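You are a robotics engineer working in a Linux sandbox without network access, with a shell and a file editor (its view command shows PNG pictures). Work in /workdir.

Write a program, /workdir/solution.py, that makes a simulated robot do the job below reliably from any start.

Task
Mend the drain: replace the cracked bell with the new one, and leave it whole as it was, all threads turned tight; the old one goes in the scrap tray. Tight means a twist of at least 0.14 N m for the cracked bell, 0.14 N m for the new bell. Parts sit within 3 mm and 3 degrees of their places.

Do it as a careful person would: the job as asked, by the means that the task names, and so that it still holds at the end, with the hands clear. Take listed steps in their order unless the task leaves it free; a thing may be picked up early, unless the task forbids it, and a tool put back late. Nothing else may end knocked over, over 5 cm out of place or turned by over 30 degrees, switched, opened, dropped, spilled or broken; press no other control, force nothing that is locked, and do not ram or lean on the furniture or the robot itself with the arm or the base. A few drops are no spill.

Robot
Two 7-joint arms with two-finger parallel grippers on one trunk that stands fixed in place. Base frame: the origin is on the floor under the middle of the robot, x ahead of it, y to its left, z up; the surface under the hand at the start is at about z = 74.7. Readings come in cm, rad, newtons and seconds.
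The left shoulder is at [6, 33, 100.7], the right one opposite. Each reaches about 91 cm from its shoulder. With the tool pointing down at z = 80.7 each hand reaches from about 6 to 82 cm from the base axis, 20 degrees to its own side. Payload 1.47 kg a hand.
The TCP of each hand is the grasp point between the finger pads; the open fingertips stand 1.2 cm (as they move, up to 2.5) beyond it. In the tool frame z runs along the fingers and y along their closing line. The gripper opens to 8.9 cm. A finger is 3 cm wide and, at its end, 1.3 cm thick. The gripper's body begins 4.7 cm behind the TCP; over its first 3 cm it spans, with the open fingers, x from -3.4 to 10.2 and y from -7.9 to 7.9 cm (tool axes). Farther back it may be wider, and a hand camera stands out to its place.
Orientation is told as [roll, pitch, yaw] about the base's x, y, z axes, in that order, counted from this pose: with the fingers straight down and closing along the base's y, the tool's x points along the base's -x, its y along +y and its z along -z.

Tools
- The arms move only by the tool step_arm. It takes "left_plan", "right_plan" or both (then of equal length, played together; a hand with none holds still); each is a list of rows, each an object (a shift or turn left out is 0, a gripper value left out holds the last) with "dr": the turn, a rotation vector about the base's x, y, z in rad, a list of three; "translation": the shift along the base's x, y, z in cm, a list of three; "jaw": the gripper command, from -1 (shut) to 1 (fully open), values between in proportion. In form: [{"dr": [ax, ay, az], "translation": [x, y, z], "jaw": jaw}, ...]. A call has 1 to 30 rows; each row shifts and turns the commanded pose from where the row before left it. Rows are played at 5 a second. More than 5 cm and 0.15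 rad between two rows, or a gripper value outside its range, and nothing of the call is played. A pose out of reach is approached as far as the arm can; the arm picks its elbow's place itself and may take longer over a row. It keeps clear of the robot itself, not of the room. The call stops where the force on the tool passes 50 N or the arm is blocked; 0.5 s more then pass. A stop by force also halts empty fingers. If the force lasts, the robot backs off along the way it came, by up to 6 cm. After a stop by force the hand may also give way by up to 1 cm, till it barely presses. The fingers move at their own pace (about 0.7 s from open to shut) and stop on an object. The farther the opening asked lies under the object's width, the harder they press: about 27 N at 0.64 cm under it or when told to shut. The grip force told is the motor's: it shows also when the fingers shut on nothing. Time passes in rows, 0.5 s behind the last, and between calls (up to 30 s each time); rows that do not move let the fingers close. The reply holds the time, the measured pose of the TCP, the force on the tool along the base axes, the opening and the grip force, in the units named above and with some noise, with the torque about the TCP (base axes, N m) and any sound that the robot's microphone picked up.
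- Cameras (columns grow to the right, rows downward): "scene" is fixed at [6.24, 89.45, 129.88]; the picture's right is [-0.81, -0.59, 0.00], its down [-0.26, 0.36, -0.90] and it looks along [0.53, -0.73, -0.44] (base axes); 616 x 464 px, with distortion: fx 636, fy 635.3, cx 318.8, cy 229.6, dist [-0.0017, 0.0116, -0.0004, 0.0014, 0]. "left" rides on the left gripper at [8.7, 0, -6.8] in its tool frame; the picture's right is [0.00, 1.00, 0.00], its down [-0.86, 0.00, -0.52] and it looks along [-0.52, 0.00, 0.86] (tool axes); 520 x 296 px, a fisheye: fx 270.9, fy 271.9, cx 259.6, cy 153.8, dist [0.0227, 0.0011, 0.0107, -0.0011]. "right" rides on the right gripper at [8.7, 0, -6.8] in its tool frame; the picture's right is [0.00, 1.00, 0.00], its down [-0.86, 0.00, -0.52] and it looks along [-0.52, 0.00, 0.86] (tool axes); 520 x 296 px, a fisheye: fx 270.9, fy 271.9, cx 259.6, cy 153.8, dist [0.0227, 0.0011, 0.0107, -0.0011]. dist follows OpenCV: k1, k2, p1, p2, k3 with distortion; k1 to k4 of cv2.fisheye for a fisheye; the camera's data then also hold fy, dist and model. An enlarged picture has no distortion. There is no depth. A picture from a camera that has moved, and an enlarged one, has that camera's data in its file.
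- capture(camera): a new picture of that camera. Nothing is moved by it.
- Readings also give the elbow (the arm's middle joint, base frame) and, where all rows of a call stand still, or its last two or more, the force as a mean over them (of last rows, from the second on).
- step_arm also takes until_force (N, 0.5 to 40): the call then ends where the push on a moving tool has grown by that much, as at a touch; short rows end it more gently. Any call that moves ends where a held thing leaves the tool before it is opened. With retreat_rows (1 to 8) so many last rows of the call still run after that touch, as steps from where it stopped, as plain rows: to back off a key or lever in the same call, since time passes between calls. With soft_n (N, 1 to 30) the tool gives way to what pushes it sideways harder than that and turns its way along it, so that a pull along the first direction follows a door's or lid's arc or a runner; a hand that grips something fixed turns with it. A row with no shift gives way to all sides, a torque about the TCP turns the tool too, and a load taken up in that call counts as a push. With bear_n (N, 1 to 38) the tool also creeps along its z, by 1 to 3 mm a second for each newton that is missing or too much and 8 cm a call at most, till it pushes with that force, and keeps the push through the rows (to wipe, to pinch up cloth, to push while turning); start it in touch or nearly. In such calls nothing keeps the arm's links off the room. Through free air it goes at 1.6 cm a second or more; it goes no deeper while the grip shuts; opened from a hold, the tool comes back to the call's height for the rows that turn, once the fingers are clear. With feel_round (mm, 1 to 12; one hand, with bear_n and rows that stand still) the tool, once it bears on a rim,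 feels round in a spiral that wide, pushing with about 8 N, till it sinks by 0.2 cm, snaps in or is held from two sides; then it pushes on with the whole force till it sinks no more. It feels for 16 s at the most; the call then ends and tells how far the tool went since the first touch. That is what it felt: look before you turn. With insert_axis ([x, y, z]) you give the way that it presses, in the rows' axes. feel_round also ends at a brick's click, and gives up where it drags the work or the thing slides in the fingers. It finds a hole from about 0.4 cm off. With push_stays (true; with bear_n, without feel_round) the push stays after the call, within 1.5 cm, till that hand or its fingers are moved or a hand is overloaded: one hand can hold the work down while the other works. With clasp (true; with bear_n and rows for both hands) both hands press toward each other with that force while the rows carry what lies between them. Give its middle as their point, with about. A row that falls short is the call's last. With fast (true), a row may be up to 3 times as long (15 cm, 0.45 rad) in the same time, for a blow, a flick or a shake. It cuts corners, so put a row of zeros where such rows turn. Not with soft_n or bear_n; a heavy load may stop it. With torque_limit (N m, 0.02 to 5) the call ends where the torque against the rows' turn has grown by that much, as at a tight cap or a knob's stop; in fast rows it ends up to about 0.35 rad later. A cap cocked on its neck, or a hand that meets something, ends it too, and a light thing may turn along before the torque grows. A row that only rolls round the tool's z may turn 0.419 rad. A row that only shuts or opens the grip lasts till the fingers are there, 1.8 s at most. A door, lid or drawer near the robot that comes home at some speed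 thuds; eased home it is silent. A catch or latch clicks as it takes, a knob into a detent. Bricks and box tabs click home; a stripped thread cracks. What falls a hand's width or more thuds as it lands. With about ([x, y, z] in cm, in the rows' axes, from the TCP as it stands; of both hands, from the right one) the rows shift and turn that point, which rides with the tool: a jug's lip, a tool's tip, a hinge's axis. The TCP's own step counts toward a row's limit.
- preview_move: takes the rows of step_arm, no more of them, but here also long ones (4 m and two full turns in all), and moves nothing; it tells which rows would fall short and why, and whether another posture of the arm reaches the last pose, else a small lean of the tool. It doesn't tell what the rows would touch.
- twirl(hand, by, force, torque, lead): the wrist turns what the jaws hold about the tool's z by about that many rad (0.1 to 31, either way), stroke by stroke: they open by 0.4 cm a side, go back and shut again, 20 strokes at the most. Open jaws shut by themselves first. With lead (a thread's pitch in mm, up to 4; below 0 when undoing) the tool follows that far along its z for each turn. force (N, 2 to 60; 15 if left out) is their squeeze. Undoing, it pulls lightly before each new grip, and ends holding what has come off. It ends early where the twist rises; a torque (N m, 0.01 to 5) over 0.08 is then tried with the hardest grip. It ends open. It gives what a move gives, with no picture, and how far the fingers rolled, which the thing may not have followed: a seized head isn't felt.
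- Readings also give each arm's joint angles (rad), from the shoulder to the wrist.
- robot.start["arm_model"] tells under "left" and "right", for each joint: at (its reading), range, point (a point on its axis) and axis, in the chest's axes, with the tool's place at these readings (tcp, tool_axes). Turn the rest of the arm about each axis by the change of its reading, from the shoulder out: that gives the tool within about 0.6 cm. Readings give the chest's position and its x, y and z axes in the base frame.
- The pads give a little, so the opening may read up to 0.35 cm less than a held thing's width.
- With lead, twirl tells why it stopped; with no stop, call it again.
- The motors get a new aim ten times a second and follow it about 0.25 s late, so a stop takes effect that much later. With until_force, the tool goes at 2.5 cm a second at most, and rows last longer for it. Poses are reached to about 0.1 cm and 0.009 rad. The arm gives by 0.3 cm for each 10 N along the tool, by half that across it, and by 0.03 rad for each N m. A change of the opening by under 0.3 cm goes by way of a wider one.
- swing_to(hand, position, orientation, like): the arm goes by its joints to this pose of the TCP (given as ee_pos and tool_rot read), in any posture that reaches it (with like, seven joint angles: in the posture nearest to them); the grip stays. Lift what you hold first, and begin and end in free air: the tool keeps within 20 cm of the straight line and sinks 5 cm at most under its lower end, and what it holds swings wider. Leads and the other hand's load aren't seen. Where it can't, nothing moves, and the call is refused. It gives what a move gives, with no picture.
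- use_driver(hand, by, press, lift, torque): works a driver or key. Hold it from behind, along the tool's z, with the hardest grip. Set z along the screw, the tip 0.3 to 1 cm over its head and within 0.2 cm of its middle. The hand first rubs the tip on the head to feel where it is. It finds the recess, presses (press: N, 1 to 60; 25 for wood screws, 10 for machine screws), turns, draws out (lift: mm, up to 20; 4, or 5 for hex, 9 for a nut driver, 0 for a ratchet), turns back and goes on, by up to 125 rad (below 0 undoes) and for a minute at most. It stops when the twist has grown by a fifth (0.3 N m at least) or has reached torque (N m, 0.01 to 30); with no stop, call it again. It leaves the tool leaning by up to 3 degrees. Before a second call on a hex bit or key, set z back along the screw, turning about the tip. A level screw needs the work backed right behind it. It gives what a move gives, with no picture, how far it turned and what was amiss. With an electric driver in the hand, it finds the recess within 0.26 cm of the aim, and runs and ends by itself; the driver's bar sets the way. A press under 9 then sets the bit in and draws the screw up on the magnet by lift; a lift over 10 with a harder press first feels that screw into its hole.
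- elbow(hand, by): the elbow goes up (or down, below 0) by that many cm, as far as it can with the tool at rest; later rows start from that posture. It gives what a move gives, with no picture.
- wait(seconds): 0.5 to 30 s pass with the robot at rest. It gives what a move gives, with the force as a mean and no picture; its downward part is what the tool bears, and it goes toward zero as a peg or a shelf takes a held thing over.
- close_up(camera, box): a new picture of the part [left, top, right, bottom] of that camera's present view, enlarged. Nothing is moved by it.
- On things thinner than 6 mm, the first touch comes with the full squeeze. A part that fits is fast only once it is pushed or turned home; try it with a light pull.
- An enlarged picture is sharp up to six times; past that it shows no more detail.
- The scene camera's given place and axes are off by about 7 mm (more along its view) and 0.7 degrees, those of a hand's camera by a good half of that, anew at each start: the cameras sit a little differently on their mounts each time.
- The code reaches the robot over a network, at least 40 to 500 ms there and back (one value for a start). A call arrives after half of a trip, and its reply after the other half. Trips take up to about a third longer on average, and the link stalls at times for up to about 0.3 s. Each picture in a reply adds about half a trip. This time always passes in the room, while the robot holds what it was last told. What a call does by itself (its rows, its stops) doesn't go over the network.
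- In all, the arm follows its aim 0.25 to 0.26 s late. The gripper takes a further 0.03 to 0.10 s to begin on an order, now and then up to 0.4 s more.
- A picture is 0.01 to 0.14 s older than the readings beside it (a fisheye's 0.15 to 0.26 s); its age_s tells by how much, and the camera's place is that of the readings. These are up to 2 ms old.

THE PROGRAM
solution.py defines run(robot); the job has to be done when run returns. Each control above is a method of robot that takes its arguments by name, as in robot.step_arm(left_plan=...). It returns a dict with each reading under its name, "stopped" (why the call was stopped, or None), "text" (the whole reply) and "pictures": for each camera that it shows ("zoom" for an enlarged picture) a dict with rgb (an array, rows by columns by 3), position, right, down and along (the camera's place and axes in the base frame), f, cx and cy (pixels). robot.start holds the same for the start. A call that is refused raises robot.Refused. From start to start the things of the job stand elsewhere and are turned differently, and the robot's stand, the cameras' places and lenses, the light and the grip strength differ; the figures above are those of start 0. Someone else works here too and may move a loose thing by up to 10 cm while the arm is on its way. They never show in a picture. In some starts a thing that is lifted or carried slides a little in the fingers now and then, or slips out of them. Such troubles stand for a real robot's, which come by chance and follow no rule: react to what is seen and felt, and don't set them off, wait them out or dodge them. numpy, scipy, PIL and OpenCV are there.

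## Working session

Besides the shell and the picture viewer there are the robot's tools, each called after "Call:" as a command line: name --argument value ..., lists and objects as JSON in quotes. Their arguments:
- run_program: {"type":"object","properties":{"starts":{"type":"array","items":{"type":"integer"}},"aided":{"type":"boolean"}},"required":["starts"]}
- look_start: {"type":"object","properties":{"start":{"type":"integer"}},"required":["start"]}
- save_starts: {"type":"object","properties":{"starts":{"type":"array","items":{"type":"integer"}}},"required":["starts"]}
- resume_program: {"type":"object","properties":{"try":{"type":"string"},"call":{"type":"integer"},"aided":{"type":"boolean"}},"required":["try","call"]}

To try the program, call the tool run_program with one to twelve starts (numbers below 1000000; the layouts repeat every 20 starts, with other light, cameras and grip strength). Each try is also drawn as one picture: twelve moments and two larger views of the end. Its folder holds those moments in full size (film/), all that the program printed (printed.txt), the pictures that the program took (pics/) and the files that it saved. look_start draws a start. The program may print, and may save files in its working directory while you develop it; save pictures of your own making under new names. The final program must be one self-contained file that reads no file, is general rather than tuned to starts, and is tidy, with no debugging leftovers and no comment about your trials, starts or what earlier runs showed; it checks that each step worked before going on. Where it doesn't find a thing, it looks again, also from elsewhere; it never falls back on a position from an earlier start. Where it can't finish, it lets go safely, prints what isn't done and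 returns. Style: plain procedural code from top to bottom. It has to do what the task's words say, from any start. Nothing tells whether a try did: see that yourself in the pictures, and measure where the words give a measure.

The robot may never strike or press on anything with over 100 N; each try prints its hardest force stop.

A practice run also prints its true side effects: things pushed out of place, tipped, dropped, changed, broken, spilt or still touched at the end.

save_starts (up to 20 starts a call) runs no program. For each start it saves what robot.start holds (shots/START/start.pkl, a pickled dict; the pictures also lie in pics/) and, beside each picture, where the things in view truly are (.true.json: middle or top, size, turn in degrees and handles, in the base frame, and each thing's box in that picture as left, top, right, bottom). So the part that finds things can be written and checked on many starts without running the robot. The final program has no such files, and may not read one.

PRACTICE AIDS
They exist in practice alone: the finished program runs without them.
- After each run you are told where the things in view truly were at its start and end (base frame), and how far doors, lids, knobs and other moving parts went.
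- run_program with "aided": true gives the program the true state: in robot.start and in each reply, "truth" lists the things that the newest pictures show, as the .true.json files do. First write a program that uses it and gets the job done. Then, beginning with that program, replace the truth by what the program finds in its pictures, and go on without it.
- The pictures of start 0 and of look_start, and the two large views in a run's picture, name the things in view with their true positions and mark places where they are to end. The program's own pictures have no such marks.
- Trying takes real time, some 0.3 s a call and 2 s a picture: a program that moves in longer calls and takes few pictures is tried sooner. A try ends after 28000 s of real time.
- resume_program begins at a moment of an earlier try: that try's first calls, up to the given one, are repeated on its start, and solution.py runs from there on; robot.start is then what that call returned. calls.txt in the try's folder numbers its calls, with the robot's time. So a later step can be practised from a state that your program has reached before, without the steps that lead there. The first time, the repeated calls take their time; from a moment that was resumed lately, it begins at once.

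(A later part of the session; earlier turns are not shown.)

```bash
cd /workdir && cat src/motion.py src/job.py | head -c 29000
```

```text
# ---------------------------------------------------------------- moving

YAW = {"left": 0.0, "right": 0.0}                           # each wrist's turn, counted on past half a turn


def note(reply):
    READ.update({key: value for key, value in reply.items() if key.startswith(("left_", "right_"))})
    return reply


def tool_axes(yaw, axis=UP):
    """The tool's axes when it is turned by yaw and its fingers point against this axis."""
    return turn(lean_to(axis)) @ turn(yaw * UP) @ TOOL_DOWN


def attitude(hand):
    """The tool's present yaw and axis."""
    axes = tool_pose(hand)[1]
    level = turn(-lean_to(-axes[:, 2])) @ axes @ TOOL_DOWN
    YAW[hand] += wrap(np.arctan2(level[1, 0], level[0, 0]) - YAW[hand])
    return YAW[hand], -axes[:, 2]


def jaw(opening):
    return float(np.clip(opening / 4.45 - 1, -1, 1))


def move(robot, hand, position=None, yaw=None, axis=None, stride=3.0, swing=0.14, opening=None, **limits):
    """Go straight to a pose; what is left out stays. Gives why the arm stopped early, or None."""
    start, (yaw0, axis0) = tool_pose(hand)[0], attitude(hand)
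    shift = np.zeros(3) if position is None else np.subtract(position, start)
    twist = 0.0 if yaw is None else yaw - yaw0
    bend = np.zeros(3) if axis is None else lean_to(axis) - lean_to(axis0)
    count = int(np.ceil(max(1, np.linalg.norm(shift) / stride, np.hypot(twist, np.linalg.norm(bend)) / swing)))
    frames = [turn(lean_to(axis0) + share * bend) @ turn((yaw0 + share * twist) * UP)
              for share in np.linspace(0, 1, count + 1)]
    rows = [{"translation": (shift / count).tolist(), "dr": Rotation.from_matrix(b @ a.T).as_rotvec().tolist()}
            for a, b in zip(frames, frames[1:])]
    if opening is not None:
        rows[0]["jaw"] = jaw(opening)
    for first in range(0, count, 30):
        YAW[hand] += twist * min(30, count - first) / count / 2
        stopped = note(robot.step_arm(**{hand + "_plan": rows[first:first + 30]}, **limits))["stopped"]
        attitude(hand)
        if stopped:
            return stopped
    return None


def set_fingers(robot, hand, opening):
    note(robot.step_arm(**{hand + "_plan": [{"jaw": jaw(opening)}]}))
    return READ[hand + "_grip_width"]


def look(robot, hand):
    """A picture from the hand's camera, once the arm has come to rest."""
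    note(robot.wait(seconds=0.5))
    return make_view(hand, note(robot.capture(camera=hand))["pictures"][hand])


# ---------------------------------------------------------------- getting about

SIDE_OF = {"left": 1, "right": -1}
WRIST = {"left": (-0.9, 4.3), "right": (-4.8, 0.3)}         # yaws that each wrist reaches with ease
FINGERTIP = 2.42                                            # from the TCP, with the fingers nearly shut
STAND_HEIGHT = 12.85                                        # from the table to the top of the drain's rim
STAND_REACH = 14.0                                          # from the drain's axis, with its brackets
SEAT_DEPTH = {"cover": 0.85, "basket": 3.65, "cracked bell": 8.55, "new bell": 8.55}
THREAD_TURN, THREAD_RISE = np.pi / 2, 0.3
TWIST = 0.3                                                 # N m, well over the 0.14 that counts as tight
GOOD = 0.5                                                  # the least score of a part that is believed
TRIES = 6

DRAIN = {}                                                  # per hand: the rim's middle as its camera sees it
LAST = {}                                                   # per thing: where it was last seen or let go
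TURNED = {}                                                 # per part: its yaw when last seen
HOME = {}                                                   # per part: its yaw and touch height in the whole drain


def flat_distance(a, b):
    return np.hypot(a[0] - b[0], a[1] - b[1])


def at_height(place, z):
    return np.array([place[0], place[1], z])


def seat(hand, name):
    return DRAIN[hand] - SEAT_DEPTH[name] * UP


def table_height(hand):
    return DRAIN[hand][2] - STAND_HEIGHT


def make_room(robot, hand, place):
    """Send the other hand out to its own side if it is near the place where this one is going."""
    other = "right" if hand == "left" else "left"
    here = tool_pose(other)[0]
    if (here[1] - place[1]) * SIDE_OF[other] < 28:
        high = max(here[2], DRAIN[hand][2] + 17)
        move(robot, other, at_height(here, high))
        move(robot, other, [DRAIN[hand][0] - 8, place[1] + 33 * SIDE_OF[other], high], 0.0, UP)


def travel(robot, hand, position, yaw, axis=UP, opening=None):
    """Take the empty hand to a pose, over everything on the table. Tells whether it arrived."""
    make_room(robot, hand, position)
    here, high = tool_pose(hand)[0], DRAIN[hand][2] + 9
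    if flat_distance(here, position) > 3 or abs(yaw - attitude(hand)[0]) > 0.4 or axis @ attitude(hand)[1] < 0.97:
        if here[2] < high - 0.5 and move(robot, hand, at_height(here, high)):
            return False
        if position[2] < high and move(robot, hand, at_height(position, high), yaw, axis, opening=opening):
            return False
    if move(robot, hand, position, yaw, axis, opening=opening):
        return False
    tcp, axes = tool_pose(hand)
    return np.linalg.norm(tcp - position) < 1 and np.abs(axes - tool_axes(yaw, axis)).max() < 0.06


def look_at(robot, hand, place, back=5.0, aside=0.0, height=13.0, yaw=0.0):
    """A picture of a place from this height over the rim, with the hand drawn back towards its camera."""
    shift = turn(yaw * UP) @ [-back, aside * SIDE_OF[hand], 0]
    travel(robot, hand, at_height(place + shift, DRAIN[hand][2] + height), yaw)
    return look(robot, hand)


def back_off(robot, hand, opening=None):
    """Open the fingers, if asked to, and draw the hand straight back."""
    if opening is not None:
        set_fingers(robot, hand, opening)
    move(robot, hand, tool_pose(hand)[0] + 7 * attitude(hand)[1], stride=2.0)


# ---------------------------------------------------------------- looking for things

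def find_drain(robot):
    """The rough place of the rim's middle, from the dark cover in it, or None."""
    tcp = tool_pose("left")[0]
    view = make_view("left", robot.start["pictures"]["left"])
    for shift in ((-8, -6, 0), (6, 0, 0), (0, 15, 0), None):
        (foot, _), score = search("cover", [view], view["eye"] + [16, 0, -29], [24, 40, 8])
        if score > GOOD:
            (rim, _), score = search("rim", [view], foot + 0.5 * UP, [1.5, 1.5, 1.8])
            if score > GOOD:
                return rim
        if shift is not None:
            move(robot, "left", tcp + shift)
            view = look(robot, "left")
    return None


def survey_drain(robot, hand, guess):
    """Look at the rim from five poses to learn its place and the camera's. Tells whether that worked."""
    side = SIDE_OF[hand]
    DRAIN[hand] = guess
    for lower in (0, 2):
        views = []
        for shift, yaw, axis in (((3, 9, 15), 0, UP), ((0, 7, 14), np.pi / 2, (0, 0.4, 1)), ((-4, 0, 16), 0, (-0.4, 0, 1)),
                                 ((0, 0, 17), 0, UP), ((0, 0, 10), 0, UP)):
            travel(robot, hand, guess + np.multiply(shift, [1, side, 1]) - lower * UP, yaw * side,
                   unit(np.multiply(axis, [1.0, side, 1])), opening=4.2)
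            views.append(look(robot, hand))
        rim = calibrate(hand, views, guess)
        if rim is not None:
            DRAIN[hand] = rim
            return True
    return False


def settled(hand, name, pose):
    """The pose without its noise: level if it is nearly so, and in the seat if that hides the part's edges."""
    (foot, axis), home = pose, seat(hand, name)
    if name == "cover" and flat_distance(foot, home) < 0.7 and abs(foot[2] - home[2]) < 1.4 and tilt_of(axis) < 0.07:
        return home, UP
    return (foot, UP) if tilt_of(axis) < 0.04 else pose


def find(robot, hand, name, unsure):
    """The part's pose and the pictures that show it, or None. If unsure, it may lie in any pose."""
    near, lift = LAST[name], PARTS[name]["middle"]
    table, top = table_height(hand), DRAIN[hand][2] + 5
    views = [look_at(robot, hand, near)]
    if not unsure:
        if flat_distance(near, DRAIN[hand]) < 2:
            pose, score = search(name, views, seat(hand, name) + lift * UP, [1.0, 1.0, 1.0])
        else:
            pose, score = search(name, views, at_height(near, table + lift), [18, 18, 0.5])
        if score > GOOD:
            return settled(hand, name, pose), views
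    for back, aside, yaw in ((11, 9, 0), (2, -8, 0), (4, 0, np.pi), (8, 24, 0), (8, -24, 0)):
        views = views[-2:] + [look_at(robot, hand, near, back, aside, 18, yaw * SIDE_OF[hand])]
        pose, score = search(name, views, at_height(near, table + lift), [30, 36, 0.5])
        other, other_score = search(name, views, at_height(near, (table + top) / 2), [24, 30, (top - table) / 2], sway=np.pi)
        if other_score > score + 0.03:
            pose, score = other, other_score
        if score > GOOD:
            return settled(hand, name, pose), views
    return None


def find_tray(robot, hand):
    """The middle of the tray's floor, or None."""
    for aside in (0, 14, -14, -40):
        view = look_at(robot, hand, LAST["tray"], 8, aside, 17)
        middle, score = match_tray([view], at_height(tool_pose(hand)[0] + [8, 0, 0], table_height(hand) + 2))
        if score > 0.45:
            return at_height(middle, table_height(hand) + 0.4)
    return None


def free_spots(robot, hand, radii):
    """Bare table on this hand's side for one or two round parts, as clear of everything as there is."""
    drain, table = DRAIN[hand], table_height(hand)
    middle = at_height(drain + [-4, 24 * SIDE_OF[hand], 0], table)
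    views = [look_at(robot, hand, middle, back, 0, 20) for back in (13, 2)]
    points, wood, _ = plan_view(views, "wood", middle, 26, 0.5)
    wood = cv2.medianBlur(wood.astype(np.uint8), 3)
    wood[np.linalg.norm((points - drain)[..., :2], axis=-1) < STAND_REACH] = 0
    room = cv2.distanceTransform(np.pad(wood, 1), cv2.DIST_L2, 5)[1:-1:2, 1:-1:2].ravel() * 0.5
    points = points[::2, ::2].reshape(-1, 3)
    roomy = (room > min(radii) - 2) & ((points - drain)[:, 1] * SIDE_OF[hand] > 8)
    if not roomy.any():
        return None
    points, room = points[roomy], room[roomy]
    cost = 0.04 * np.linalg.norm(points - drain, axis=-1)
    if len(radii) == 1:
        return [points[np.argmax(np.minimum(room - radii[0], 4) - cost)]]
    between = np.linalg.norm(points[:, None] - points, axis=-1) - sum(radii)
    margin = np.minimum(np.minimum(between, 3), np.minimum((room - radii[0])[:, None], room - radii[1]))
    worth = margin - 0.5 * (cost[:, None] + cost) + 0.02 * (points[:, None, 0] - points[:, 0])
    return [points[index] for index in np.unravel_index(worth.argmax(), worth.shape)]


# ---------------------------------------------------------------- handling parts

def crowding(hand, tcp, axes):
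    """How deep the gripper's body and the wrist would reach into the table or the stand, with a margin."""
    body = np.array([[x, y, z] for z, xs, wide in ((-4.7, (-3.5, 3.5), 6.5), (-6.5, (7, 10.5), 3.5), (-14, (-5.5, 5.5), 4),
                                                   (-22, (-6, 6), 4)) for x in xs for y in (-wide, 0, wide)])
    points = tcp + body @ axes.T - DRAIN[hand]
    in_stand = np.minimum(13 - np.abs(points[:, :2]).max(1), 1.5 - points[:, 2])
    return np.maximum(np.maximum(in_stand, 2 - STAND_HEIGHT - points[:, 2]), 0).sum()


def choose_yaw(hand, tcp, axis, yaw, step, liked, default=0.0):
    """Of this yaw and those whole steps from it, the one that leaves the hand most room."""
    yaws = [y for y in yaw + step * np.arange(-30, 30) if WRIST[hand][0] <= y <= WRIST[hand][1]]
    return min(yaws, key=lambda y: crowding(hand, tcp, tool_axes(y, axis)) + 0.3 * abs(y - liked)
               - 8 * tool_axes(y, axis)[2, 0], default=default)


def feel(robot, hand, shift):
    """Go slowly by this shift till something is touched. Gives the TCP there, or None."""
    if move(robot, hand, tool_pose(hand)[0] + shift, stride=0.3, until_force=3):
        return tool_pose(hand)[0]
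    return None


def in_socket(hand, name, pose):
    return "bell" in name and np.linalg.norm(pose[0] - seat(hand, name)) < 1 and tilt_of(pose[1]) < 0.15


def grip_handle(robot, hand, name, pose, views):
    """Take the part by its handle, checking on the way that it is still there. Gives the hold, or None."""
    part = PARTS[name]
    opening, reach = part["width"] + 2.2, part["face"] + FINGERTIP
    liked = (0.6 if hand == "left" else -2.9) if in_socket(hand, name, pose) else SIDE_OF[hand] * 1.0
    for gap, least, drift in ((6.0, 0.4, 1.2), (1.3, 0.3, 0.5)):
        foot, axis = pose
        if "bell" in name:
            TURNED[name] = bar_direction(pose, views)[0]
            liked = yaw = choose_yaw(hand, foot + reach * axis, axis, TURNED[name], np.pi, liked)
        else:
            yaw = choose_yaw(hand, foot + reach * axis, axis, 0.0, np.pi / 6, 0.0)
        if not travel(robot, hand, foot + (reach + gap) * axis, yaw, axis, opening):
            return None
        views = [look(robot, hand)]
        pose, score = search(name, views, foot + part["middle"] * axis, [1.0] * 3, axis, 0.15)
        pose = settled(hand, name, pose)
        if score < least or np.linalg.norm(pose[0] - foot) > drift:
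            back_off(robot, hand)
            return None
        if "bell" not in name:
            TURNED[name] = pattern_yaw(name, pose, views[0], TURNED.get(name, 0.0))

    foot, axis = pose
    level = tilt_of(axis) < 0.1                             # a leaning part is not pressed, lest it slide
    move(robot, hand, foot + (reach + 1.1) * axis, axis=axis, stride=1.0)
    touch = feel(robot, hand, -(2.1 if level else 0.8) * axis)
    if touch is None and level or touch is not None and (touch - foot) @ axis > reach + 0.8:
        back_off(robot, hand)
        return None
    if touch is not None:
        move(robot, hand, touch + 0.25 * axis)
        foot = foot + ((touch - foot) @ axis - reach) * axis
        HOME.setdefault(name, {"yaw": TURNED[name], "touch": touch[2]})
    if abs(set_fingers(robot, hand, 0) - part["width"]) > 0.4:
        back_off(robot, hand, opening)
        return None
    tcp, axes = tool_pose(hand)
    return {"name": name, "by_handle": True, "width": READ[hand + "_grip_width"], "foot": (foot - tcp) @ axes * [1, 0, 1],
            "axis": axis @ axes, "yaw": TURNED[name] - attitude(hand)[0]}


def grip_body(robot, hand, name, pose):
    """Take a tumbled bell from above, across its width. Gives the hold, or None.

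    The hold's "tip" tells how far a turn of the hand, camera upward, can bring the bell towards upright.
    """
    for gap in (8.0, 0.0):
        foot, axis = pose
        tcp = foot + PARTS[name]["middle"] * axis + 0.4 * UP
        facing = np.arctan2(-axis[1], -axis[0])             # the yaw that puts the camera on the bar's side
        yaw = min((choose_yaw(hand, tcp, UP, facing + half, 2 * np.pi, YAW[hand], None) for half in (0, np.pi)),
                  key=lambda y: np.inf if y is None else crowding(hand, tcp, tool_axes(y)) - np.cos(y - facing))
        if not travel(robot, hand, tcp + max(gap, 5) * UP, yaw, UP, 8.9):
            return None
        if gap:
            pose, score = search(name, [look(robot, hand)], tcp - 0.4 * UP, [1.0] * 3, axis, 0.25)
            if score < 0.35:
                return None
    move(robot, hand, tcp, stride=0.4, until_force=4)
    if tool_pose(hand)[0][2] > tcp[2] + 2 or abs(set_fingers(robot, hand, 0) - 2 * PARTS[name]["radius"]) > 0.7:
        back_off(robot, hand, 8.9)
        return None
    tilt = tilt_of(axis)
    tip = 0.0 if np.cos(yaw - facing) < 0 else tilt - np.pi / 2 if tilt > 1.9 else tilt
    return {"name": name, "by_handle": False, "width": READ[hand + "_grip_width"], "foot": np.array([0, 0, 4.2]),
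            "axis": -UP, "yaw": 0.0, "tip": min(tip, 1.15)}


def unscrew(robot, hand):
    """Undo the held bell and draw it off its thread. Tells whether it came free."""
    move(robot, hand, tool_pose(hand)[0] + THREAD_RISE * UP, YAW[hand] + THREAD_TURN + 0.12, swing=0.1, torque_limit=0.7)
    return not move(robot, hand, tool_pose(hand)[0] + 1.5 * UP, stride=0.4, until_force=6)


def take(robot, hand, name, pose, views):
    """Grip the part as it lies, and free it if it is a bell on the thread. Gives the hold, or None."""
    if "bell" in name and tilt_of(pose[1]) > 1.1:
        return grip_body(robot, hand, name, pose)
    hold = grip_handle(robot, hand, name, pose, views) if tilt_of(pose[1]) < 1.6 else None
    if hold is not None and in_socket(hand, name, pose) and not unscrew(robot, hand):
        let_go(robot, hand, hold)
        return None
    return hold


def held_pose(hand, hold):
    tcp, axes = tool_pose(hand)
    return tcp + axes @ hold["foot"], axes @ hold["axis"]


def still_held(hand, hold):
    """Whether the fingers are as far apart as when they took the part. Also keeps track of where it is."""
    held = abs(READ[hand + "_grip_width"] - hold["width"]) < 0.35
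    if held:
        LAST[hold["name"]] = held_pose(hand, hold)[0]
        TURNED[hold["name"]] = attitude(hand)[0] + hold["yaw"]
    else:
        LAST[hold["name"]] = tool_pose(hand)[0]
    return held


def measure_hold(robot, hand, hold):
    """See how the part sits in the fingers now. Tells whether it is still held."""
    name, view = hold["name"], look(robot, hand)
    if not still_held(hand, hold) or not hold["by_handle"]:
        return still_held(hand, hold)
    foot, axis = held_pose(hand, hold)
    pose, score = search(name, [view], foot + PARTS[name]["middle"] * axis, [0.9, 0.9, 0.9], axis, 0.15)
    if score > GOOD - 0.1:
        tcp, axes = tool_pose(hand)
        hold.update(foot=(pose[0] - tcp) @ axes, axis=pose[1] @ axes)
        if "bell" not in name:
            hold["yaw"] = pattern_yaw(name, pose, view, TURNED[name]) - attitude(hand)[0]
    return True


def bring(robot, hand, hold, foot, yaw, **options):
    """Move the held part, level, till its foot is at this place. Tells whether it got there, still held."""
    axis = turn(-lean_to(tool_axes(yaw) @ hold["axis"])) @ UP
    stopped = move(robot, hand, foot - tool_axes(yaw, axis) @ hold["foot"], yaw, axis, **options)
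    return still_held(hand, hold) and not stopped


def carry(robot, hand, hold, place, yaw):
    """Lift the part clear of the stand and take it over this place. Tells whether it is there, still held."""
    foot, axis = held_pose(hand, hold)
    high = DRAIN[hand][2] + 2.0
    rise = max(high + PARTS[hold["name"]]["radius"] * np.sin(tilt_of(axis)) - foot[2], 2.0)
    make_room(robot, hand, place)
    stopped = move(robot, hand, tool_pose(hand)[0] + rise * UP, stride=2.0)
    if not still_held(hand, hold) or stopped or not measure_hold(robot, hand, hold):
        return False
    if tilt_of(axis) > 0.1 and not bring(robot, hand, hold, held_pose(hand, hold)[0], YAW[hand]):
        return False
    return bring(robot, hand, hold, at_height(place, high), yaw, stride=2.5)


def lower(robot, hand, hold, place, yaw):
    """Lower the held part onto this place till it rests. Gives how much too high it rests, or None if it is lost.

    Without a yaw for the hand, the part is turned as it was in the whole drain.
    """
    for gap in (4.0, 1.2, 0.7, 0.7, 0.7):
        turned = HOME[hold["name"]]["yaw"] - hold["yaw"] if yaw is None else yaw
        foot = held_pose(hand, hold)[0]
        if foot[2] > place[2] + gap + 0.3 or gap < 1 and flat_distance(foot, place) > 0.08:
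            options = {"stride": 2.0} if gap > 2 else {"stride": 0.5, "until_force": 4}
            if not bring(robot, hand, hold, place + gap * UP, turned, **options):
                break
        if gap > 1 and not measure_hold(robot, hand, hold):
            return None
    else:
        feel(robot, hand, -3.0 * UP)
    return held_pose(hand, hold)[0][2] - place[2] if still_held(hand, hold) else None


def let_go(robot, hand, hold, resting=True):
    """Leave the hand empty and clear. A part that is held and not yet resting is first lowered till it does."""
    if not resting and READ[hand + "_grip_width"] > 0.15:
        feel(robot, hand, -20 * UP)
    back_off(robot, hand, hold["width"] + 2.2)


def put_down(robot, hand, hold, place, yaw):
    """Carry the part to this place and leave it there. Tells whether it arrived in the hand."""
    arrived = carry(robot, hand, hold, place, yaw) and lower(robot, hand, hold, place, yaw) is not None
    let_go(robot, hand, hold, arrived)
    return arrived


# ---------------------------------------------------------------- the steps

def set_aside(robot, hand, name, spot):
    """Take the cover or the basket out and lay it on the table."""
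    unsure = False
    for _ in range(TRIES):
        found, unsure = find(robot, hand, name, unsure), True
        if found is None:
            continue
        LAST[name], axis = found[0]
        if (flat_distance(LAST[name], DRAIN[hand]) > 10 + PARTS[name]["radius"] and LAST[name][2] < table_height(hand) + 2
                and tilt_of(axis) < 0.25):
            return True
        hold = take(robot, hand, name, *found)
        if hold is not None:
            unsure = not put_down(robot, hand, hold, spot, 0.0)
    return False


def scrap_old_bell(robot, hand):
    """Unscrew the cracked bell and lay it in the tray."""
    name, unsure = "cracked bell", False
    level = table_height(hand) + 2
    for _ in range(TRIES):
        found, unsure = find(robot, hand, name, unsure), True
        if found is None:
            continue
        LAST[name] = found[0][0] + PARTS[name]["middle"] * found[0][1]
        middle, score = match_tray(found[1], at_height(LAST[name], level))
        if score > 0.25 and flat_distance(LAST[name], middle) < 4.5 and LAST[name][2] < level + 2.6:
            return True
        hold = take(robot, hand, name, *found)
        if hold is None:
            continue
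        if not carry(robot, hand, hold, LAST["tray"] - [7, 0, 0], 0.0):
            let_go(robot, hand, hold, False)
            continue
        middle, score = match_tray([look(robot, hand)], at_height(LAST["tray"], level))
        if score > 0.25:
            LAST["tray"] = at_height(middle, LAST["tray"][2])
        arrived = (bring(robot, hand, hold, at_height(LAST["tray"], DRAIN[hand][2] + 2), 0.0)
                   and lower(robot, hand, hold, LAST["tray"], 0.0) is not None)
        let_go(robot, hand, hold, arrived)
        unsure = not (arrived and hold["by_handle"])
    return False


def twist(robot, hand):
    """The wrist's torque about the vertical, as a mean of a few readings."""
    return np.mean([note(robot.wait(seconds=0.5))[hand + "_ft_torque"][2] for _ in range(2)])


def tighten(robot, hand, hold):
    """Press the held bell on and turn it to its stop. Tells whether it went down its thread and holds the twist."""
    start, top, idle = YAW[hand], tool_pose(hand)[0][2], twist(robot, hand)
    about = (held_pose(hand, hold)[0] - tool_pose(hand)[0]).tolist()
    if not move(robot, hand, yaw=start - THREAD_TURN - 1.2, swing=0.07, bear_n=4, torque_limit=TWIST, about=about):
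        return False
    for _ in range(12):
        move(robot, hand, yaw=YAW[hand] - 0.01)
        if twist(robot, hand) - idle > TWIST:
            move(robot, hand, yaw=YAW[hand] + 0.005)
            return start - YAW[hand] > THREAD_TURN - 0.15 and top - tool_pose(hand)[0][2] > THREAD_RISE / 3
    return False


def tip_towards_upright(robot, hand, hold):
    """Lay a tumbled bell on bare table, tipped as far towards upright as the hand can."""
    spot, yaw = LAST["bare table"], SIDE_OF[hand] * np.pi / 2
    arrived = carry(robot, hand, hold, spot, yaw)
    hold["axis"] = turn([0, -hold["tip"], 0]) @ -UP
    hold["foot"] = -4.0 * hold["axis"]
    arrived = arrived and bring(robot, hand, hold, spot + 10 * UP, yaw) and lower(robot, hand, hold, spot, yaw) is not None
    let_go(robot, hand, hold, arrived)


def fit_new_bell(robot, hand):
    """Set the new bell on the thread and turn it tight."""
    name, unsure = "new bell", False
    home = seat(hand, name)
    start = choose_yaw(hand, home + 6 * UP, UP, HOME["cracked bell"]["yaw"] + THREAD_TURN, np.pi, 0.0)
    for _ in range(2 * TRIES):
        found, unsure = find(robot, hand, name, unsure), True
        if found is None:
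            continue
        LAST[name] = found[0][0]
        LAST.setdefault("bare table", at_height(LAST[name], table_height(hand)))
        hold = take(robot, hand, name, *found)
        if hold is None:
            continue
        if not hold["by_handle"]:
            tip_towards_upright(robot, hand, hold)
            continue
        excess = lower(robot, hand, hold, home + THREAD_RISE * UP, start) if carry(robot, hand, hold, home, start) else None
        tight = excess is not None and excess < 0.6 and tighten(robot, hand, hold)
        let_go(robot, hand, hold, excess is not None)
        if tight:
            pose, score = search(name, [look(robot, hand)], home + PARTS[name]["middle"] * UP, [1.0] * 3, UP, 0.15)
            if score > 0.4 and flat_distance(pose[0], home) < 0.3 and abs(pose[0][2] - home[2]) < 0.4:
                return True
    return False


def put_back(robot, hand, name):
    """Lay the basket or the cover in its seat, turned as it was."""
    unsure, was = False, HOME[name]
    home = at_height(DRAIN[hand], was["touch"] - FINGERTIP - PARTS[name]["face"])
    for _ in range(TRIES):
        found, unsure = find(robot, hand, name, unsure), True
        if found is None:
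            continue
        LAST[name] = found[0][0]
        hold = take(robot, hand, name, *found)
        if hold is None:
            continue
        if not carry(robot, hand, hold, home, was["yaw"] - hold["yaw"]) or lower(robot, hand, hold, home, None) is None:
            let_go(robot, hand, hold, False)
            continue
        set_fingers(robot, hand, hold["width"] + 2.2)
        touch = feel(robot, hand, -1.8 * UP)
        back_off(robot, hand)
        view = look(robot, hand)
        pose, score = search(name, [view], home + PARTS[name]["middle"] * UP, [0.6, 0.6, 0.6])
        pose = settled(hand, name, pose)
        TURNED[name] = pattern_yaw(name, pose, view, TURNED[name])
        if (touch is not None and abs(touch[2] - was["touch"]) < 0.15 and score > 0.4
                and flat_distance(pose[0], home) < 0.18 and abs(TURNED[name] - was["yaw"]) < np.radians(2)):
            return True
        unsure = score < 0.4
    return False


def mend(robot):
    """Do the steps in their order. Gives what could not be done, or None."""
    guess = find_drain(robot)
    if guess is None or not survey_drain(robot, "left", guess):
        return "the drain was not found; nothing is done"
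    for name in ("cover", "basket", "cracked bell"):
        LAST[name] = seat("left", name)
    spots = free_spots(robot, "left", [PARTS["cover"]["radius"], PARTS["basket"]["radius"]])
    if spots is None:
        return "there is no room for the parts; nothing is done"
    if not set_aside(robot, "left", "cover", spots[0]):
        return "the cover is not laid aside, and the bell is not replaced"
    if not set_aside(robot, "left", "basket", spots[1]):
        return "the basket is not laid aside, the bell is not replaced, and the drain is open"

    LAST["tray"] = LAST["new bell"] = DRAIN["left"] + [-6, -23, 0]
    DRAIN["right"] = DRAIN["left"]
    LAST["tray"] = find_tray(robot, "right")
    if LAST["tray"] is None or not survey_drain(robot, "right", DRAIN["left"]):
        return "the tray was not found"
    if not scrap_old_bell(robot, "right"):
        return "the cracked bell is not in the tray"
    if not fit_new_bell(robot, "right"):
        return "the new bell is not in"
    if not put_back(robot, "left", "basket"):
        return "the basket is not back"
    if not put_back(robot, "left", "cover"):
        return "the cover is not back"
    return None


def run(robot):
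    note(robot.start)
    undone = mend(robot)
    for hand in DRAIN:
        here = tool_pose(hand)[0]
        move(robot, hand, at_height(here, max(here[2], DRAIN[hand][2] + 17)))
    print("Not done: " + undone if undone else "The drain is mended.")
```

```bash
cd /workdir && cat dev/hooks.py dev/trace.py dev/sum.py dev/v.py dev/geo.py dev/mont.py; ls runs; ls runs/015_start2; cut -c1-200 runs/015_start2/out.txt | head -90
```

```text
# ================= dev hooks
import pickle, builtins, traceback
LOG=[];OUT=[];TAG=['']
def say(*a): OUT.append(' '.join(str(np.round(x,2)) if isinstance(x,(np.ndarray,float)) else str(x) for x in a))
class Spy:
    def __init__(s,robot): s.r=robot; s.start=robot.start; s.Refused=robot.Refused; s.n=0; s.hook=None
    def __getattr__(s,k):
        f=getattr(s.r,k)
        def g(**kw):
            if s.hook: kw=s.hook(k,kw) or kw
            r=f(**kw); s.n+=1
            if k=='capture':
                h=kw['camera']; p=dict(r['pictures'][h]); p['rgb']=cv2.imencode('.png',p['rgb'])[1]
                R=dict(READ); R.update({a:b for a,b in r.items() if a.startswith(('left_','right_'))})
                LOG.append(dict(tag=TAG[0],hand=h,pic=p,truth=r.get('truth',[]),pos=np.array(R.get(h+'_ee_pos',0)),rpy=R.get(h+'_tool_rot'),w=R.get(h+'_grip_width'),mount=MOUNT.get(h,np.zeros(6)).copy(),tone=TONE.get(h),call=s.n))
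                say(' pic',len(LOG)-1,h,'call',s.n)
            elif k=='step_arm':
                h='left' if 'left_plan' in kw else 'right'
                extra=[l[:150] for l in r['text'].split('\n') if not l.startswith(('left_','right_','chest','clock','left joints','right joints')) and 'changed by as much' not in l]
                say('  #%d'%s.n,h[0],len(kw[h+'_plan']),{a:b for a,b in kw.items() if not a.endswith('plan')} or '','t',r['clock'],r[h+'_ee_pos'],r[h+'_tool_rot'],'F',r[h+'_wrist_force'],'Tz',r[h+'_ft_torque'][2],'w',r[h+'_grip_width'],extra or '')
            return r
        return g
def dump():
    pickle.dump(LOG,open('log.pkl','wb')); open('out.txt','w').write('\n'.join(OUT))
def T(e,n):
    for t in e:
        if n in t['name']: return t
import copy
SNAP={};STEPS='set_aside scrap_old_bell fit_new_bell put_back'.split()
def _wrap(name,fmt):
    f=globals()[name]
    def g(*a,**k):
        old=TAG[0]; TAG[0]=name+' '+' '.join(x for x in a if isinstance(x,str) and x not in('left','right'))
        if fmt=='io': say('>',TAG[0])
        if name in STEPS: SNAP[TAG[0].strip()]=(a[0].n,copy.deepcopy({k:globals()[k] for k in 'TONE MOUNT YAW DRAIN LAST TURNED HOME'.split()}),name,a[1:])
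        r=f(*a,**k)
        if fmt=='io': say('<',name,r if not isinstance(r,(tuple,dict)) else 'ok')
        else: fmt(r,*a,**k)
        TAG[0]=old; return r
    globals()[name]=g
def _truth(name):
    t=T(LOG[-1]['truth'],name) if LOG and name!='rim' else None
    return t
def _search(r,name,views,middle,spread,axis=UP,sway=0.):
    (foot,ax),s=r; t=_truth(name); e=''
    if t: e='err %s ttilt %s tyaw %s'%(np.round(foot+ax*t['size'][2]/2-t['centre'],2),t['tilt'],t['yaw'])
    say(' search',name,len(views),'v spread',np.round(spread,1).tolist(),'sway %.2f'%sway,'->',foot,'tilt %.1f'%np.degrees(tilt_of(ax)),'score %.2f'%s,e)
_wrap('search',_search)
_wrap('calibrate',lambda r,h,*a:say(' calib',h,r,MOUNT[h][:3],np.degrees(MOUNT[h][3:])))
_wrap('pattern_yaw',lambda r,*a:say(' yaw %.1f'%np.degrees(r)))
_wrap('bar_direction',lambda r,*a:say(' bar %.1f %.0f'%(np.degrees(r[0]),r[1])))
_wrap('match_tray',lambda r,*a:say(' tray',r[0],r[1]))
_wrap('twist',lambda r,*a:say(' twist %.3f'%r,YAW))
_wrap('measure_hold',lambda r,rb,h,hold:say(' hold',r,hold['foot'],hold['axis'],'%.1f'%np.degrees(hold['yaw'])))
for _n in 'find grip_handle grip_body unscrew tighten tip_towards_upright carry lower let_go set_aside scrap_old_bell fit_new_bell put_back free_spots find_tray'.split(): _wrap(_n,'io')
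_run=run
def run(robot):
    robot=Spy(robot)
    if 'sabotage' in globals(): sabotage(robot)
    try:
        if 'RESUME' in globals():
            n,state,name,args=pickle.loads(RESUME); note(robot.start); robot.n=n
            for k in state: globals()[k].update(state[k])
            builtins.print('step:',globals()[name](robot,*args))
        else: _run(robot)
    except Exception: builtins.print(traceback.format_exc()[-1500:])
    dump(); pickle.dump(SNAP,open('snap.pkl','wb'))
import sys,re,glob,pickle,numpy as np
for d in sorted(glob.glob('/workdir/runs/'+sys.argv[1]+'*')):
    t=open(d+'/out.txt').read().split('\n'); ev=[]
    for l in t:
        if l.startswith('> ') and l.split()[1] in('set_aside','scrap_old_bell','fit_new_bell','put_back'): ev.append('|'+l.split()[-1][:5])
        m=re.match(r'< (\w+) (.*)',l)
        if m:
            k,v=m.groups()
            if v in('None','False') and k not in('let_go','tip_towards_upright'): ev.append(k+'=X')
            elif k in('grip_handle','grip_body'): ev.append(k[5])
            elif k=='lower': ev.append(v)
    L=pickle.load(open(d+'/log.pkl','rb')); last={}
    for e in L:
        for x in e['truth']: last[x['name']]=x
    print(d.split('/')[-1],open(d+'/printed.txt').read().strip()[-60:],' '.join(ev))
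    if last:
        c0=[x for e in L for x in e['truth'] if 'cover' in x['name']][0]['centre']
        print('     ',*[f"{n.split()[-1 if 'bell' not in n else 0]} {np.round(np.array(last[n]['centre'])-[c0[0],c0[1],0],1)} y{last[n]['yaw']:.0f} t{last[n]['tilt']}" for n in('slotted drain cover','strainer basket','new bell') if n in last], 'old-tray',np.round(np.array(last['cracked bell']['centre'])-last['scrap tray']['centre'],1) if 'cracked bell' in last and 'scrap tray' in last else '')
import sys,time; sys.path.insert(0,'/workdir/src')
import vision as V, numpy as np, cv2, pickle
from geo import load,tr,mont
np.set_printoptions(precision=2,suppress=True,linewidth=200)
def view(e):
    h=e['hand']; V.READ[h+'_ee_pos']=e['pos']; V.READ[h+'_tool_rot']=e['rpy']; V.READ[h+'_grip_width']=e['w']
    return V.make_view(h,e['pic'])
def reset():
    V.TONE.clear(); V.MOUNT['left']=np.zeros(6); V.MOUNT['right']=np.zeros(6)
def draw(e,v,name=None,pose=None,txt='',s=1):
    im=e['pic']['rgb'].copy(); im[~v['clear']]=im[~v['clear']]//2+np.uint8([0,60,0])
    im=cv2.resize(im,None,fx=s,fy=s,interpolation=cv2.INTER_CUBIC)
    if pose is not None:
        _,uv,n,sh=V.edge_points(name,pose[0][None],pose[1][None],v,0.1)
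        for p in uv[sh]: cv2.circle(im,tuple(np.round(((p+.5)*s-.5)*16).astype(int).tolist()),12,(255,0,255),-1,cv2.LINE_AA,4)
    cv2.putText(im,txt,(3,14),0,.45,(255,255,0),1)
    return im
def lview(e):
    h=e['hand']; V.MOUNT[h]=e['mount']
    if e['tone'] is not None: V.TONE[h]=e['tone']
    return view(e)
def tpose(e,n):
    t=tr(e,n); return np.array(t['centre'])-[0,0,t['size'][2]/2],V.UP
import numpy as np, cv2, pickle, glob
from scipy.spatial.transform import Rotation
from scipy.optimize import least_squares
from scipy import ndimage
def load(run):
    L=pickle.load(open(f'/workdir/runs/{run}/log.pkl','rb'))
    for e in L: e['pic']['rgb']=cv2.imdecode(e['pic']['rgb'],1)
    return L
def tr(e,name):
    for t in e['truth']:
        if name in t['name']: return t
def project(p,X):
    R=np.array([p['right'],p['down'],p['along']]); q=(X-p['position'])@R.T
    if p.get('model')=='fisheye':
        r=np.hypot(q[...,0],q[...,1])+1e-9; th=np.arctan2(r,q[...,2]); k=p['dist']; t2=th*th
        s=th*(1+t2*(k[0]+t2*(k[1]+t2*(k[2]+t2*k[3]))))/r
    else: s=1/q[...,2]
    return np.stack([p['cx']+p['f']*s*q[...,0],p['cy']+p.get('fy',p['f'])*s*q[...,1]],-1)
def top(p,c,z,half,res):
    a=np.arange(-half,half+1e-6,res); X=np.stack(np.broadcast_arrays(c[0]-a[:,None],c[1]-a[None,:],z),-1)
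    uv=project(p,X).astype(np.float32)
    return cv2.remap(p['rgb'],uv[...,0],uv[...,1],cv2.INTER_CUBIC)
def mont(ims,cols,f='/tmp/a.png'):
    h=max(i.shape[0] for i in ims); w=max(i.shape[1] for i in ims)
    M=np.zeros((h*((len(ims)+cols-1)//cols),w*cols,3),np.uint8)
    for k,i in enumerate(ims): M[k//cols*h:k//cols*h+i.shape[0],k%cols*w:k%cols*w+i.shape[1]]=i
    cv2.imwrite(f,M[...,::-1])
import sys,glob
from PIL import Image, ImageDraw
fs=[]
cols=int(sys.argv[1]); W=int(sys.argv[2])
for a in sys.argv[3:]: fs+=sorted(glob.glob(a))
ims=[Image.open(f).convert('RGB') for f in fs]
ims=[im.resize((W,int(im.size[1]*W/im.size[0]))) for im in ims]
rows=[ims[i:i+cols] for i in range(0,len(ims),cols)]
H=[max(im.size[1] for im in r) for r in rows]
M=Image.new('RGB',(W*cols,sum(H)));d=ImageDraw.Draw(M)
k=0
for j,r in enumerate(rows):
    for i,im in enumerate(r):
        M.paste(im,(i*W,sum(H[:j]))); d.text((i*W+3,sum(H[:j])+3),'/'.join(fs[k].split('/')[-3:]).replace('/pics/',' '),fill=(255,255,0));k+=1
M.save('/tmp/a.png')
002_start0
003_start0
004_start0
005_start0
006_start0
007_start0
008_start1
008_start2
008_start3
008_start4
009_start10
009_start2
009_start3
009_start5
009_start6
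009_start7
009_start8
009_start9
010_start1
010_start27
010_start28
010_start6
010_start7
010_start8
011_start3
011_start8
011_start9
012_start7
013_start7
013_start9
014_start7
015_start10
015_start2
015_start3
015_start4
015_start5
015_start6
calls.txt
film
film.png
log.pkl
out.txt
pics
printed.txt
snap.pkl
solution.py
 search cover 1 v spread [24, 40, 8] sway 0.00 -> [44.91  9.81 88.24] tilt 0.0 score 0.65 
 search rim 1 v spread [1.5, 1.5, 1.8] sway 0.00 -> [45.16  9.57 88.05] tilt 0.0 score 0.83 
  #1 l 4  t 3.8 [48.26, 18.55, 102.9] [0.0, 0.0, 0.002] F [-0.1, -0.3, 1.3] Tz -0.02 w 4.23 
 pic 0 left call 3
  #4 l 12  t 9.5 [45.15, 16.7, 102.24] [0.0, 0.384, 1.571] F [0.1, -1.4, -0.3] Tz 0.0 w 4.23 
 pic 1 left call 6
  #7 r 1  t 12.8 [42.74, -17.83, 105.08] [0.0, -0.002, 0.0] F [-0.6, 0.0, -0.2] Tz -0.02 w 8.87 
  #8 r 3  t 14.5 [37.12, -23.52, 105.03] [0.0, -0.002, 0.0] F [-0.6, -0.6, -0.3] Tz 0.03 w 8.87 
  #9 l 12  t 17.9 [41.22, 9.59, 104.03] [-0.002, -0.382, -0.005] F [0.0, 0.9, -0.7] Tz -0.01 w 4.23 
 pic 2 left call 11
  #12 l 3  t 21.6 [45.16, 9.59, 105.04] [0.003, 0.0, 0.0] F [0.0, -1.3, -0.2] Tz -0.02 w 4.23 
 pic 3 left call 14
  #15 l 3  t 25.3 [45.05, 9.71, 98.19] [0.0, -0.002, 0.002] F [-0.2, -1.1, 0.2] Tz 0.01 w 4.23 
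 pic 4 left call 17
 search rim 1 v spread [1.8, 1.8, 1.3] sway 0.00 -> [45.07  9.61 88.05] tilt 0.0 score 0.80 
 search rim 1 v spread [1.8, 1.8, 1.3] sway 0.00 -> [45.29 10.37 87.82] tilt 0.0 score 0.84 
 search rim 1 v spread [1.8, 1.8, 1.3] sway 0.00 -> [44.93  9.59 87.91] tilt 0.0 score 0.86 
 search rim 1 v spread [1.8, 1.8, 1.3] sway 0.00 -> [45.06  9.61 87.88] tilt 0.0 score 0.86 
 search rim 1 v spread [1.8, 1.8, 1.3] sway 0.00 -> [45.05  9.64 87.92] tilt 0.0 score 0.85 
 calib left [44.86 10.05 87.54] [ 0.28 -0.4   0.22] [ 0.11 -0.24 -0.5 ]
> free_spots 
  #18 l 11  t 32.5 [27.93, 33.89, 107.48] [-0.003, 0.001, 0.002] F [-0.7, 0.8, 0.3] Tz -0.02 w 4.23 
 pic 5 left call 20
  #21 l 4  t 36.6 [38.84, 34.27, 107.66] [0.003, 0.003, 0.0] F [0.1, 0.1, -1.0] Tz 0.01 w 4.23 
 pic 6 left call 23
< free_spots [array([50.8625157 , 38.04838045, 74.69147439]), array([34.8625157 , 32.04838045, 74.69147439])]
> set_aside cover
> find cover
  #24 l 9  t 41.6 [39.72, 9.88, 100.36] [0.001, 0.0, 0.0] F [0.7, -1.1, 0.6] Tz -0.04 w 4.23 
 pic 7 left call 26
 search cover 1 v spread [1.0, 1.0, 1.0] sway 0.00 -> [44.92 10.08 86.62] tilt 0.0 score 0.70 err [-0.08  0.08 -0.08] ttilt 0 tyaw -90.0
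< find ok
> grip_handle cover
  #27 l 3  t 45.8 [44.89, 10.04, 96.53] [0.0, 0.002, 0.002] F [0.2, -0.5, 0.6] Tz 0.0 w 4.64 
  #28 l 1  t 46.9 [44.83, 10.12, 95.5] [-0.002, 0.0, 0.0] F [0.5, -0.5, -0.3] Tz -0.02 w 4.64 
 pic 8 left call 30
 search cover 1 v spread [1.0, 1.0, 1.0] sway 0.15 -> [44.65  9.97 87.17] tilt 3.5 score 0.74 err [-0.4   0.02  0.46] ttilt 0 tyaw -90.0
 yaw 0.2
  #31 l 2  t 50.9 [44.98, 10.03, 90.64] [0.0, 0.0, 0.0] F [-1.1, 0.6, 0.0] Tz -0.01 w 4.64 
 pic 9 left call 33
 search cover 1 v spread [1.0, 1.0, 1.0] sway 0.15 -> [44.71 10.11 86.88] tilt 2.2 score 0.64 err [-0.33  0.1   0.18] ttilt 0 tyaw -90.0
 yaw -0.0
  #34 l 1  t 54.6 [44.89, 10.0, 90.63] [0.0, 0.0, 0.0] F [-0.5, 0.3, -1.4] Tz -0.02 w 4.64 
  #35 l 7 {'until_force': 3} t 56.8 [44.89, 9.96, 89.42] [0.0, 0.0, 0.0] F [1.4, -0.5, 0.9] Tz 0.0 w 4.64 
  #36 l 1  t 58.0 [44.88, 9.98, 89.65] [0.0, 0.0, 0.0] F [0.1, -0.6, 0.3] Tz -0.02 w 4.64 
  #37 l 1  t 59.5 [44.89, 9.98, 89.64] [0.0, 0.0, 0.0] F [-0.4, -0.2, -0.6] Tz -0.03 w 2.39 
< grip_handle ok
> carry 
  #38 l 2  t 60.9 [44.83, 9.88, 92.58] [0.0, 0.0, 0.0] F [-0.2, 0.4, -1.3] Tz 0.02 w 2.39 
 pic 10 left call 40
 search cover 1 v spread [0.9, 0.9, 0.9] sway 0.15 -> [44.81  9.95 89.64] tilt 0.8 score 0.73 err [-0.1   0.05  0.04] ttilt 0 tyaw -90.0
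 yaw -0.1
 hold True [0.02 0.05 2.92] [ 0.01  0.   -1.  ] -0.1
  #41 l 12  t 67.0 [50.88, 38.09, 92.56] [0.004, 0.005, -0.002] F [-0.5, 0.3, -0.2] Tz 0.0 w 2.39 
< carry True
> lower 
  #42 l 6  t 69.2 [51.03, 37.92, 81.47] [-0.002, 0.016, -0.001] F [-0.5, 0.7, -0.6] Tz 0.0 w 2.39 
 pic 11 left call 44
 search cover 1 v spread [0.9, 0.9, 0.9] sway 0.15 -> [50.96 37.97 78.59] tilt 0.6 score 0.73 err [-0.13  0.07 -0.01] ttilt 1 tyaw -90.0
 yaw -0.1
 hold True [0.01 0.04 2.9 ] [ 0.01  0.   -1.  ] 0.1
  #45 l 6 {'until_force': 4} t 73.9 [50.93, 38.06, 78.79] [0.002, 0.01, -0.003] F [0.2, 0.4, -0.9] Tz 0.0 w 2.39 
 pic 12 left call 47
 search cover 1 v spread [0.9, 0.9, 0.9] sway 0.15 -> [50.89 38.14 75.93] tilt 0.3 score 0.75 err [-0.1   0.04  0.03] ttilt 1 tyaw -90.0
 yaw -0.1
 hold True [0.01 0.05 2.88] [ 0.01  0.   -1.  ] 0.1
  #48 l 2 {'until_force': 4} t 78.0 [50.91, 38.0, 78.28] [0.0, 0.004, 0.003] F [-0.3, -0.3, -1.4] Tz -0.01 w 2.39 
  #49 l 10 {'until_force': 3} t 79.8 [50.91, 37.93, 77.63] [0.0, 0.002, 0.003] F [0.4, 0.8, 0.1] Tz 0.02 w 2.39 
< lower 0.05
> let_go 
  #50 l 1  t 81.2 [50.92, 37.93, 77.63] [0.0, 0.002, 0.003] F [0.1, 0.7, 0.4] Tz 0.02 w 4.55 
  #51 l 4  t 83.0 [50.83, 37.93, 84.52] [0.0, 0.0, 0.003] F [0.1, -1.0, 0.7] Tz 0.04 w 4.55 
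< let_go None
> find cover
  #52 l 5  t 84.9 [50.77, 37.88, 96.61] [0.0, 0.0, 0.005] F [0.8, 0.6, -0.5] Tz 0.01 w 4.55 
  #53 l 3  t 86.5 [45.94, 38.13, 100.65] [0.0, -0.002, 0.003] F [0.6, -0.4, 0.3] Tz 0.03 w 4.55 
 pic 13 left call 55
 search cover 1 v spread [18.0, 18.0, 0.5] sway 0.00 -> [51.   37.91 74.53] tilt 0.0 score 0.87 err [-0.    0.01 -0.17] ttilt 0 tyaw -90.0
< find ok
< set_aside True
> set_aside basket
> find basket
  #56 l 10  t 92.2 [39.75, 9.74, 100.42] [0.003, 0.002, -0.002] F [1.1, 1.4, 0.6] Tz 0.03 w 4.55 
 pic 14 left call 58
 search basket 1 v spread [1.0, 1.0, 1.0] sway 0.00 -> [44.94 10.03 83.78] tilt 0.0 score 0.89 err [-0.06  0.03 -0.12] ttilt 0 tyaw -90.0
< find ok
> grip_handle basket
  #59 l 3  t 98.0 [45.12, 10.18, 96.51] [0.002, 0.002, -0.003] F [-0.4, -0.5, -0.5] Tz -0.01 w 3.73 
  #60 l 2  t 99.5 [44.93, 10.14, 92.54] [-0.005, -0.003, 0.005] F [0.3, -0.3, -0.5] Tz -0.02 w 3.73 
 pic 15 left call 62
```

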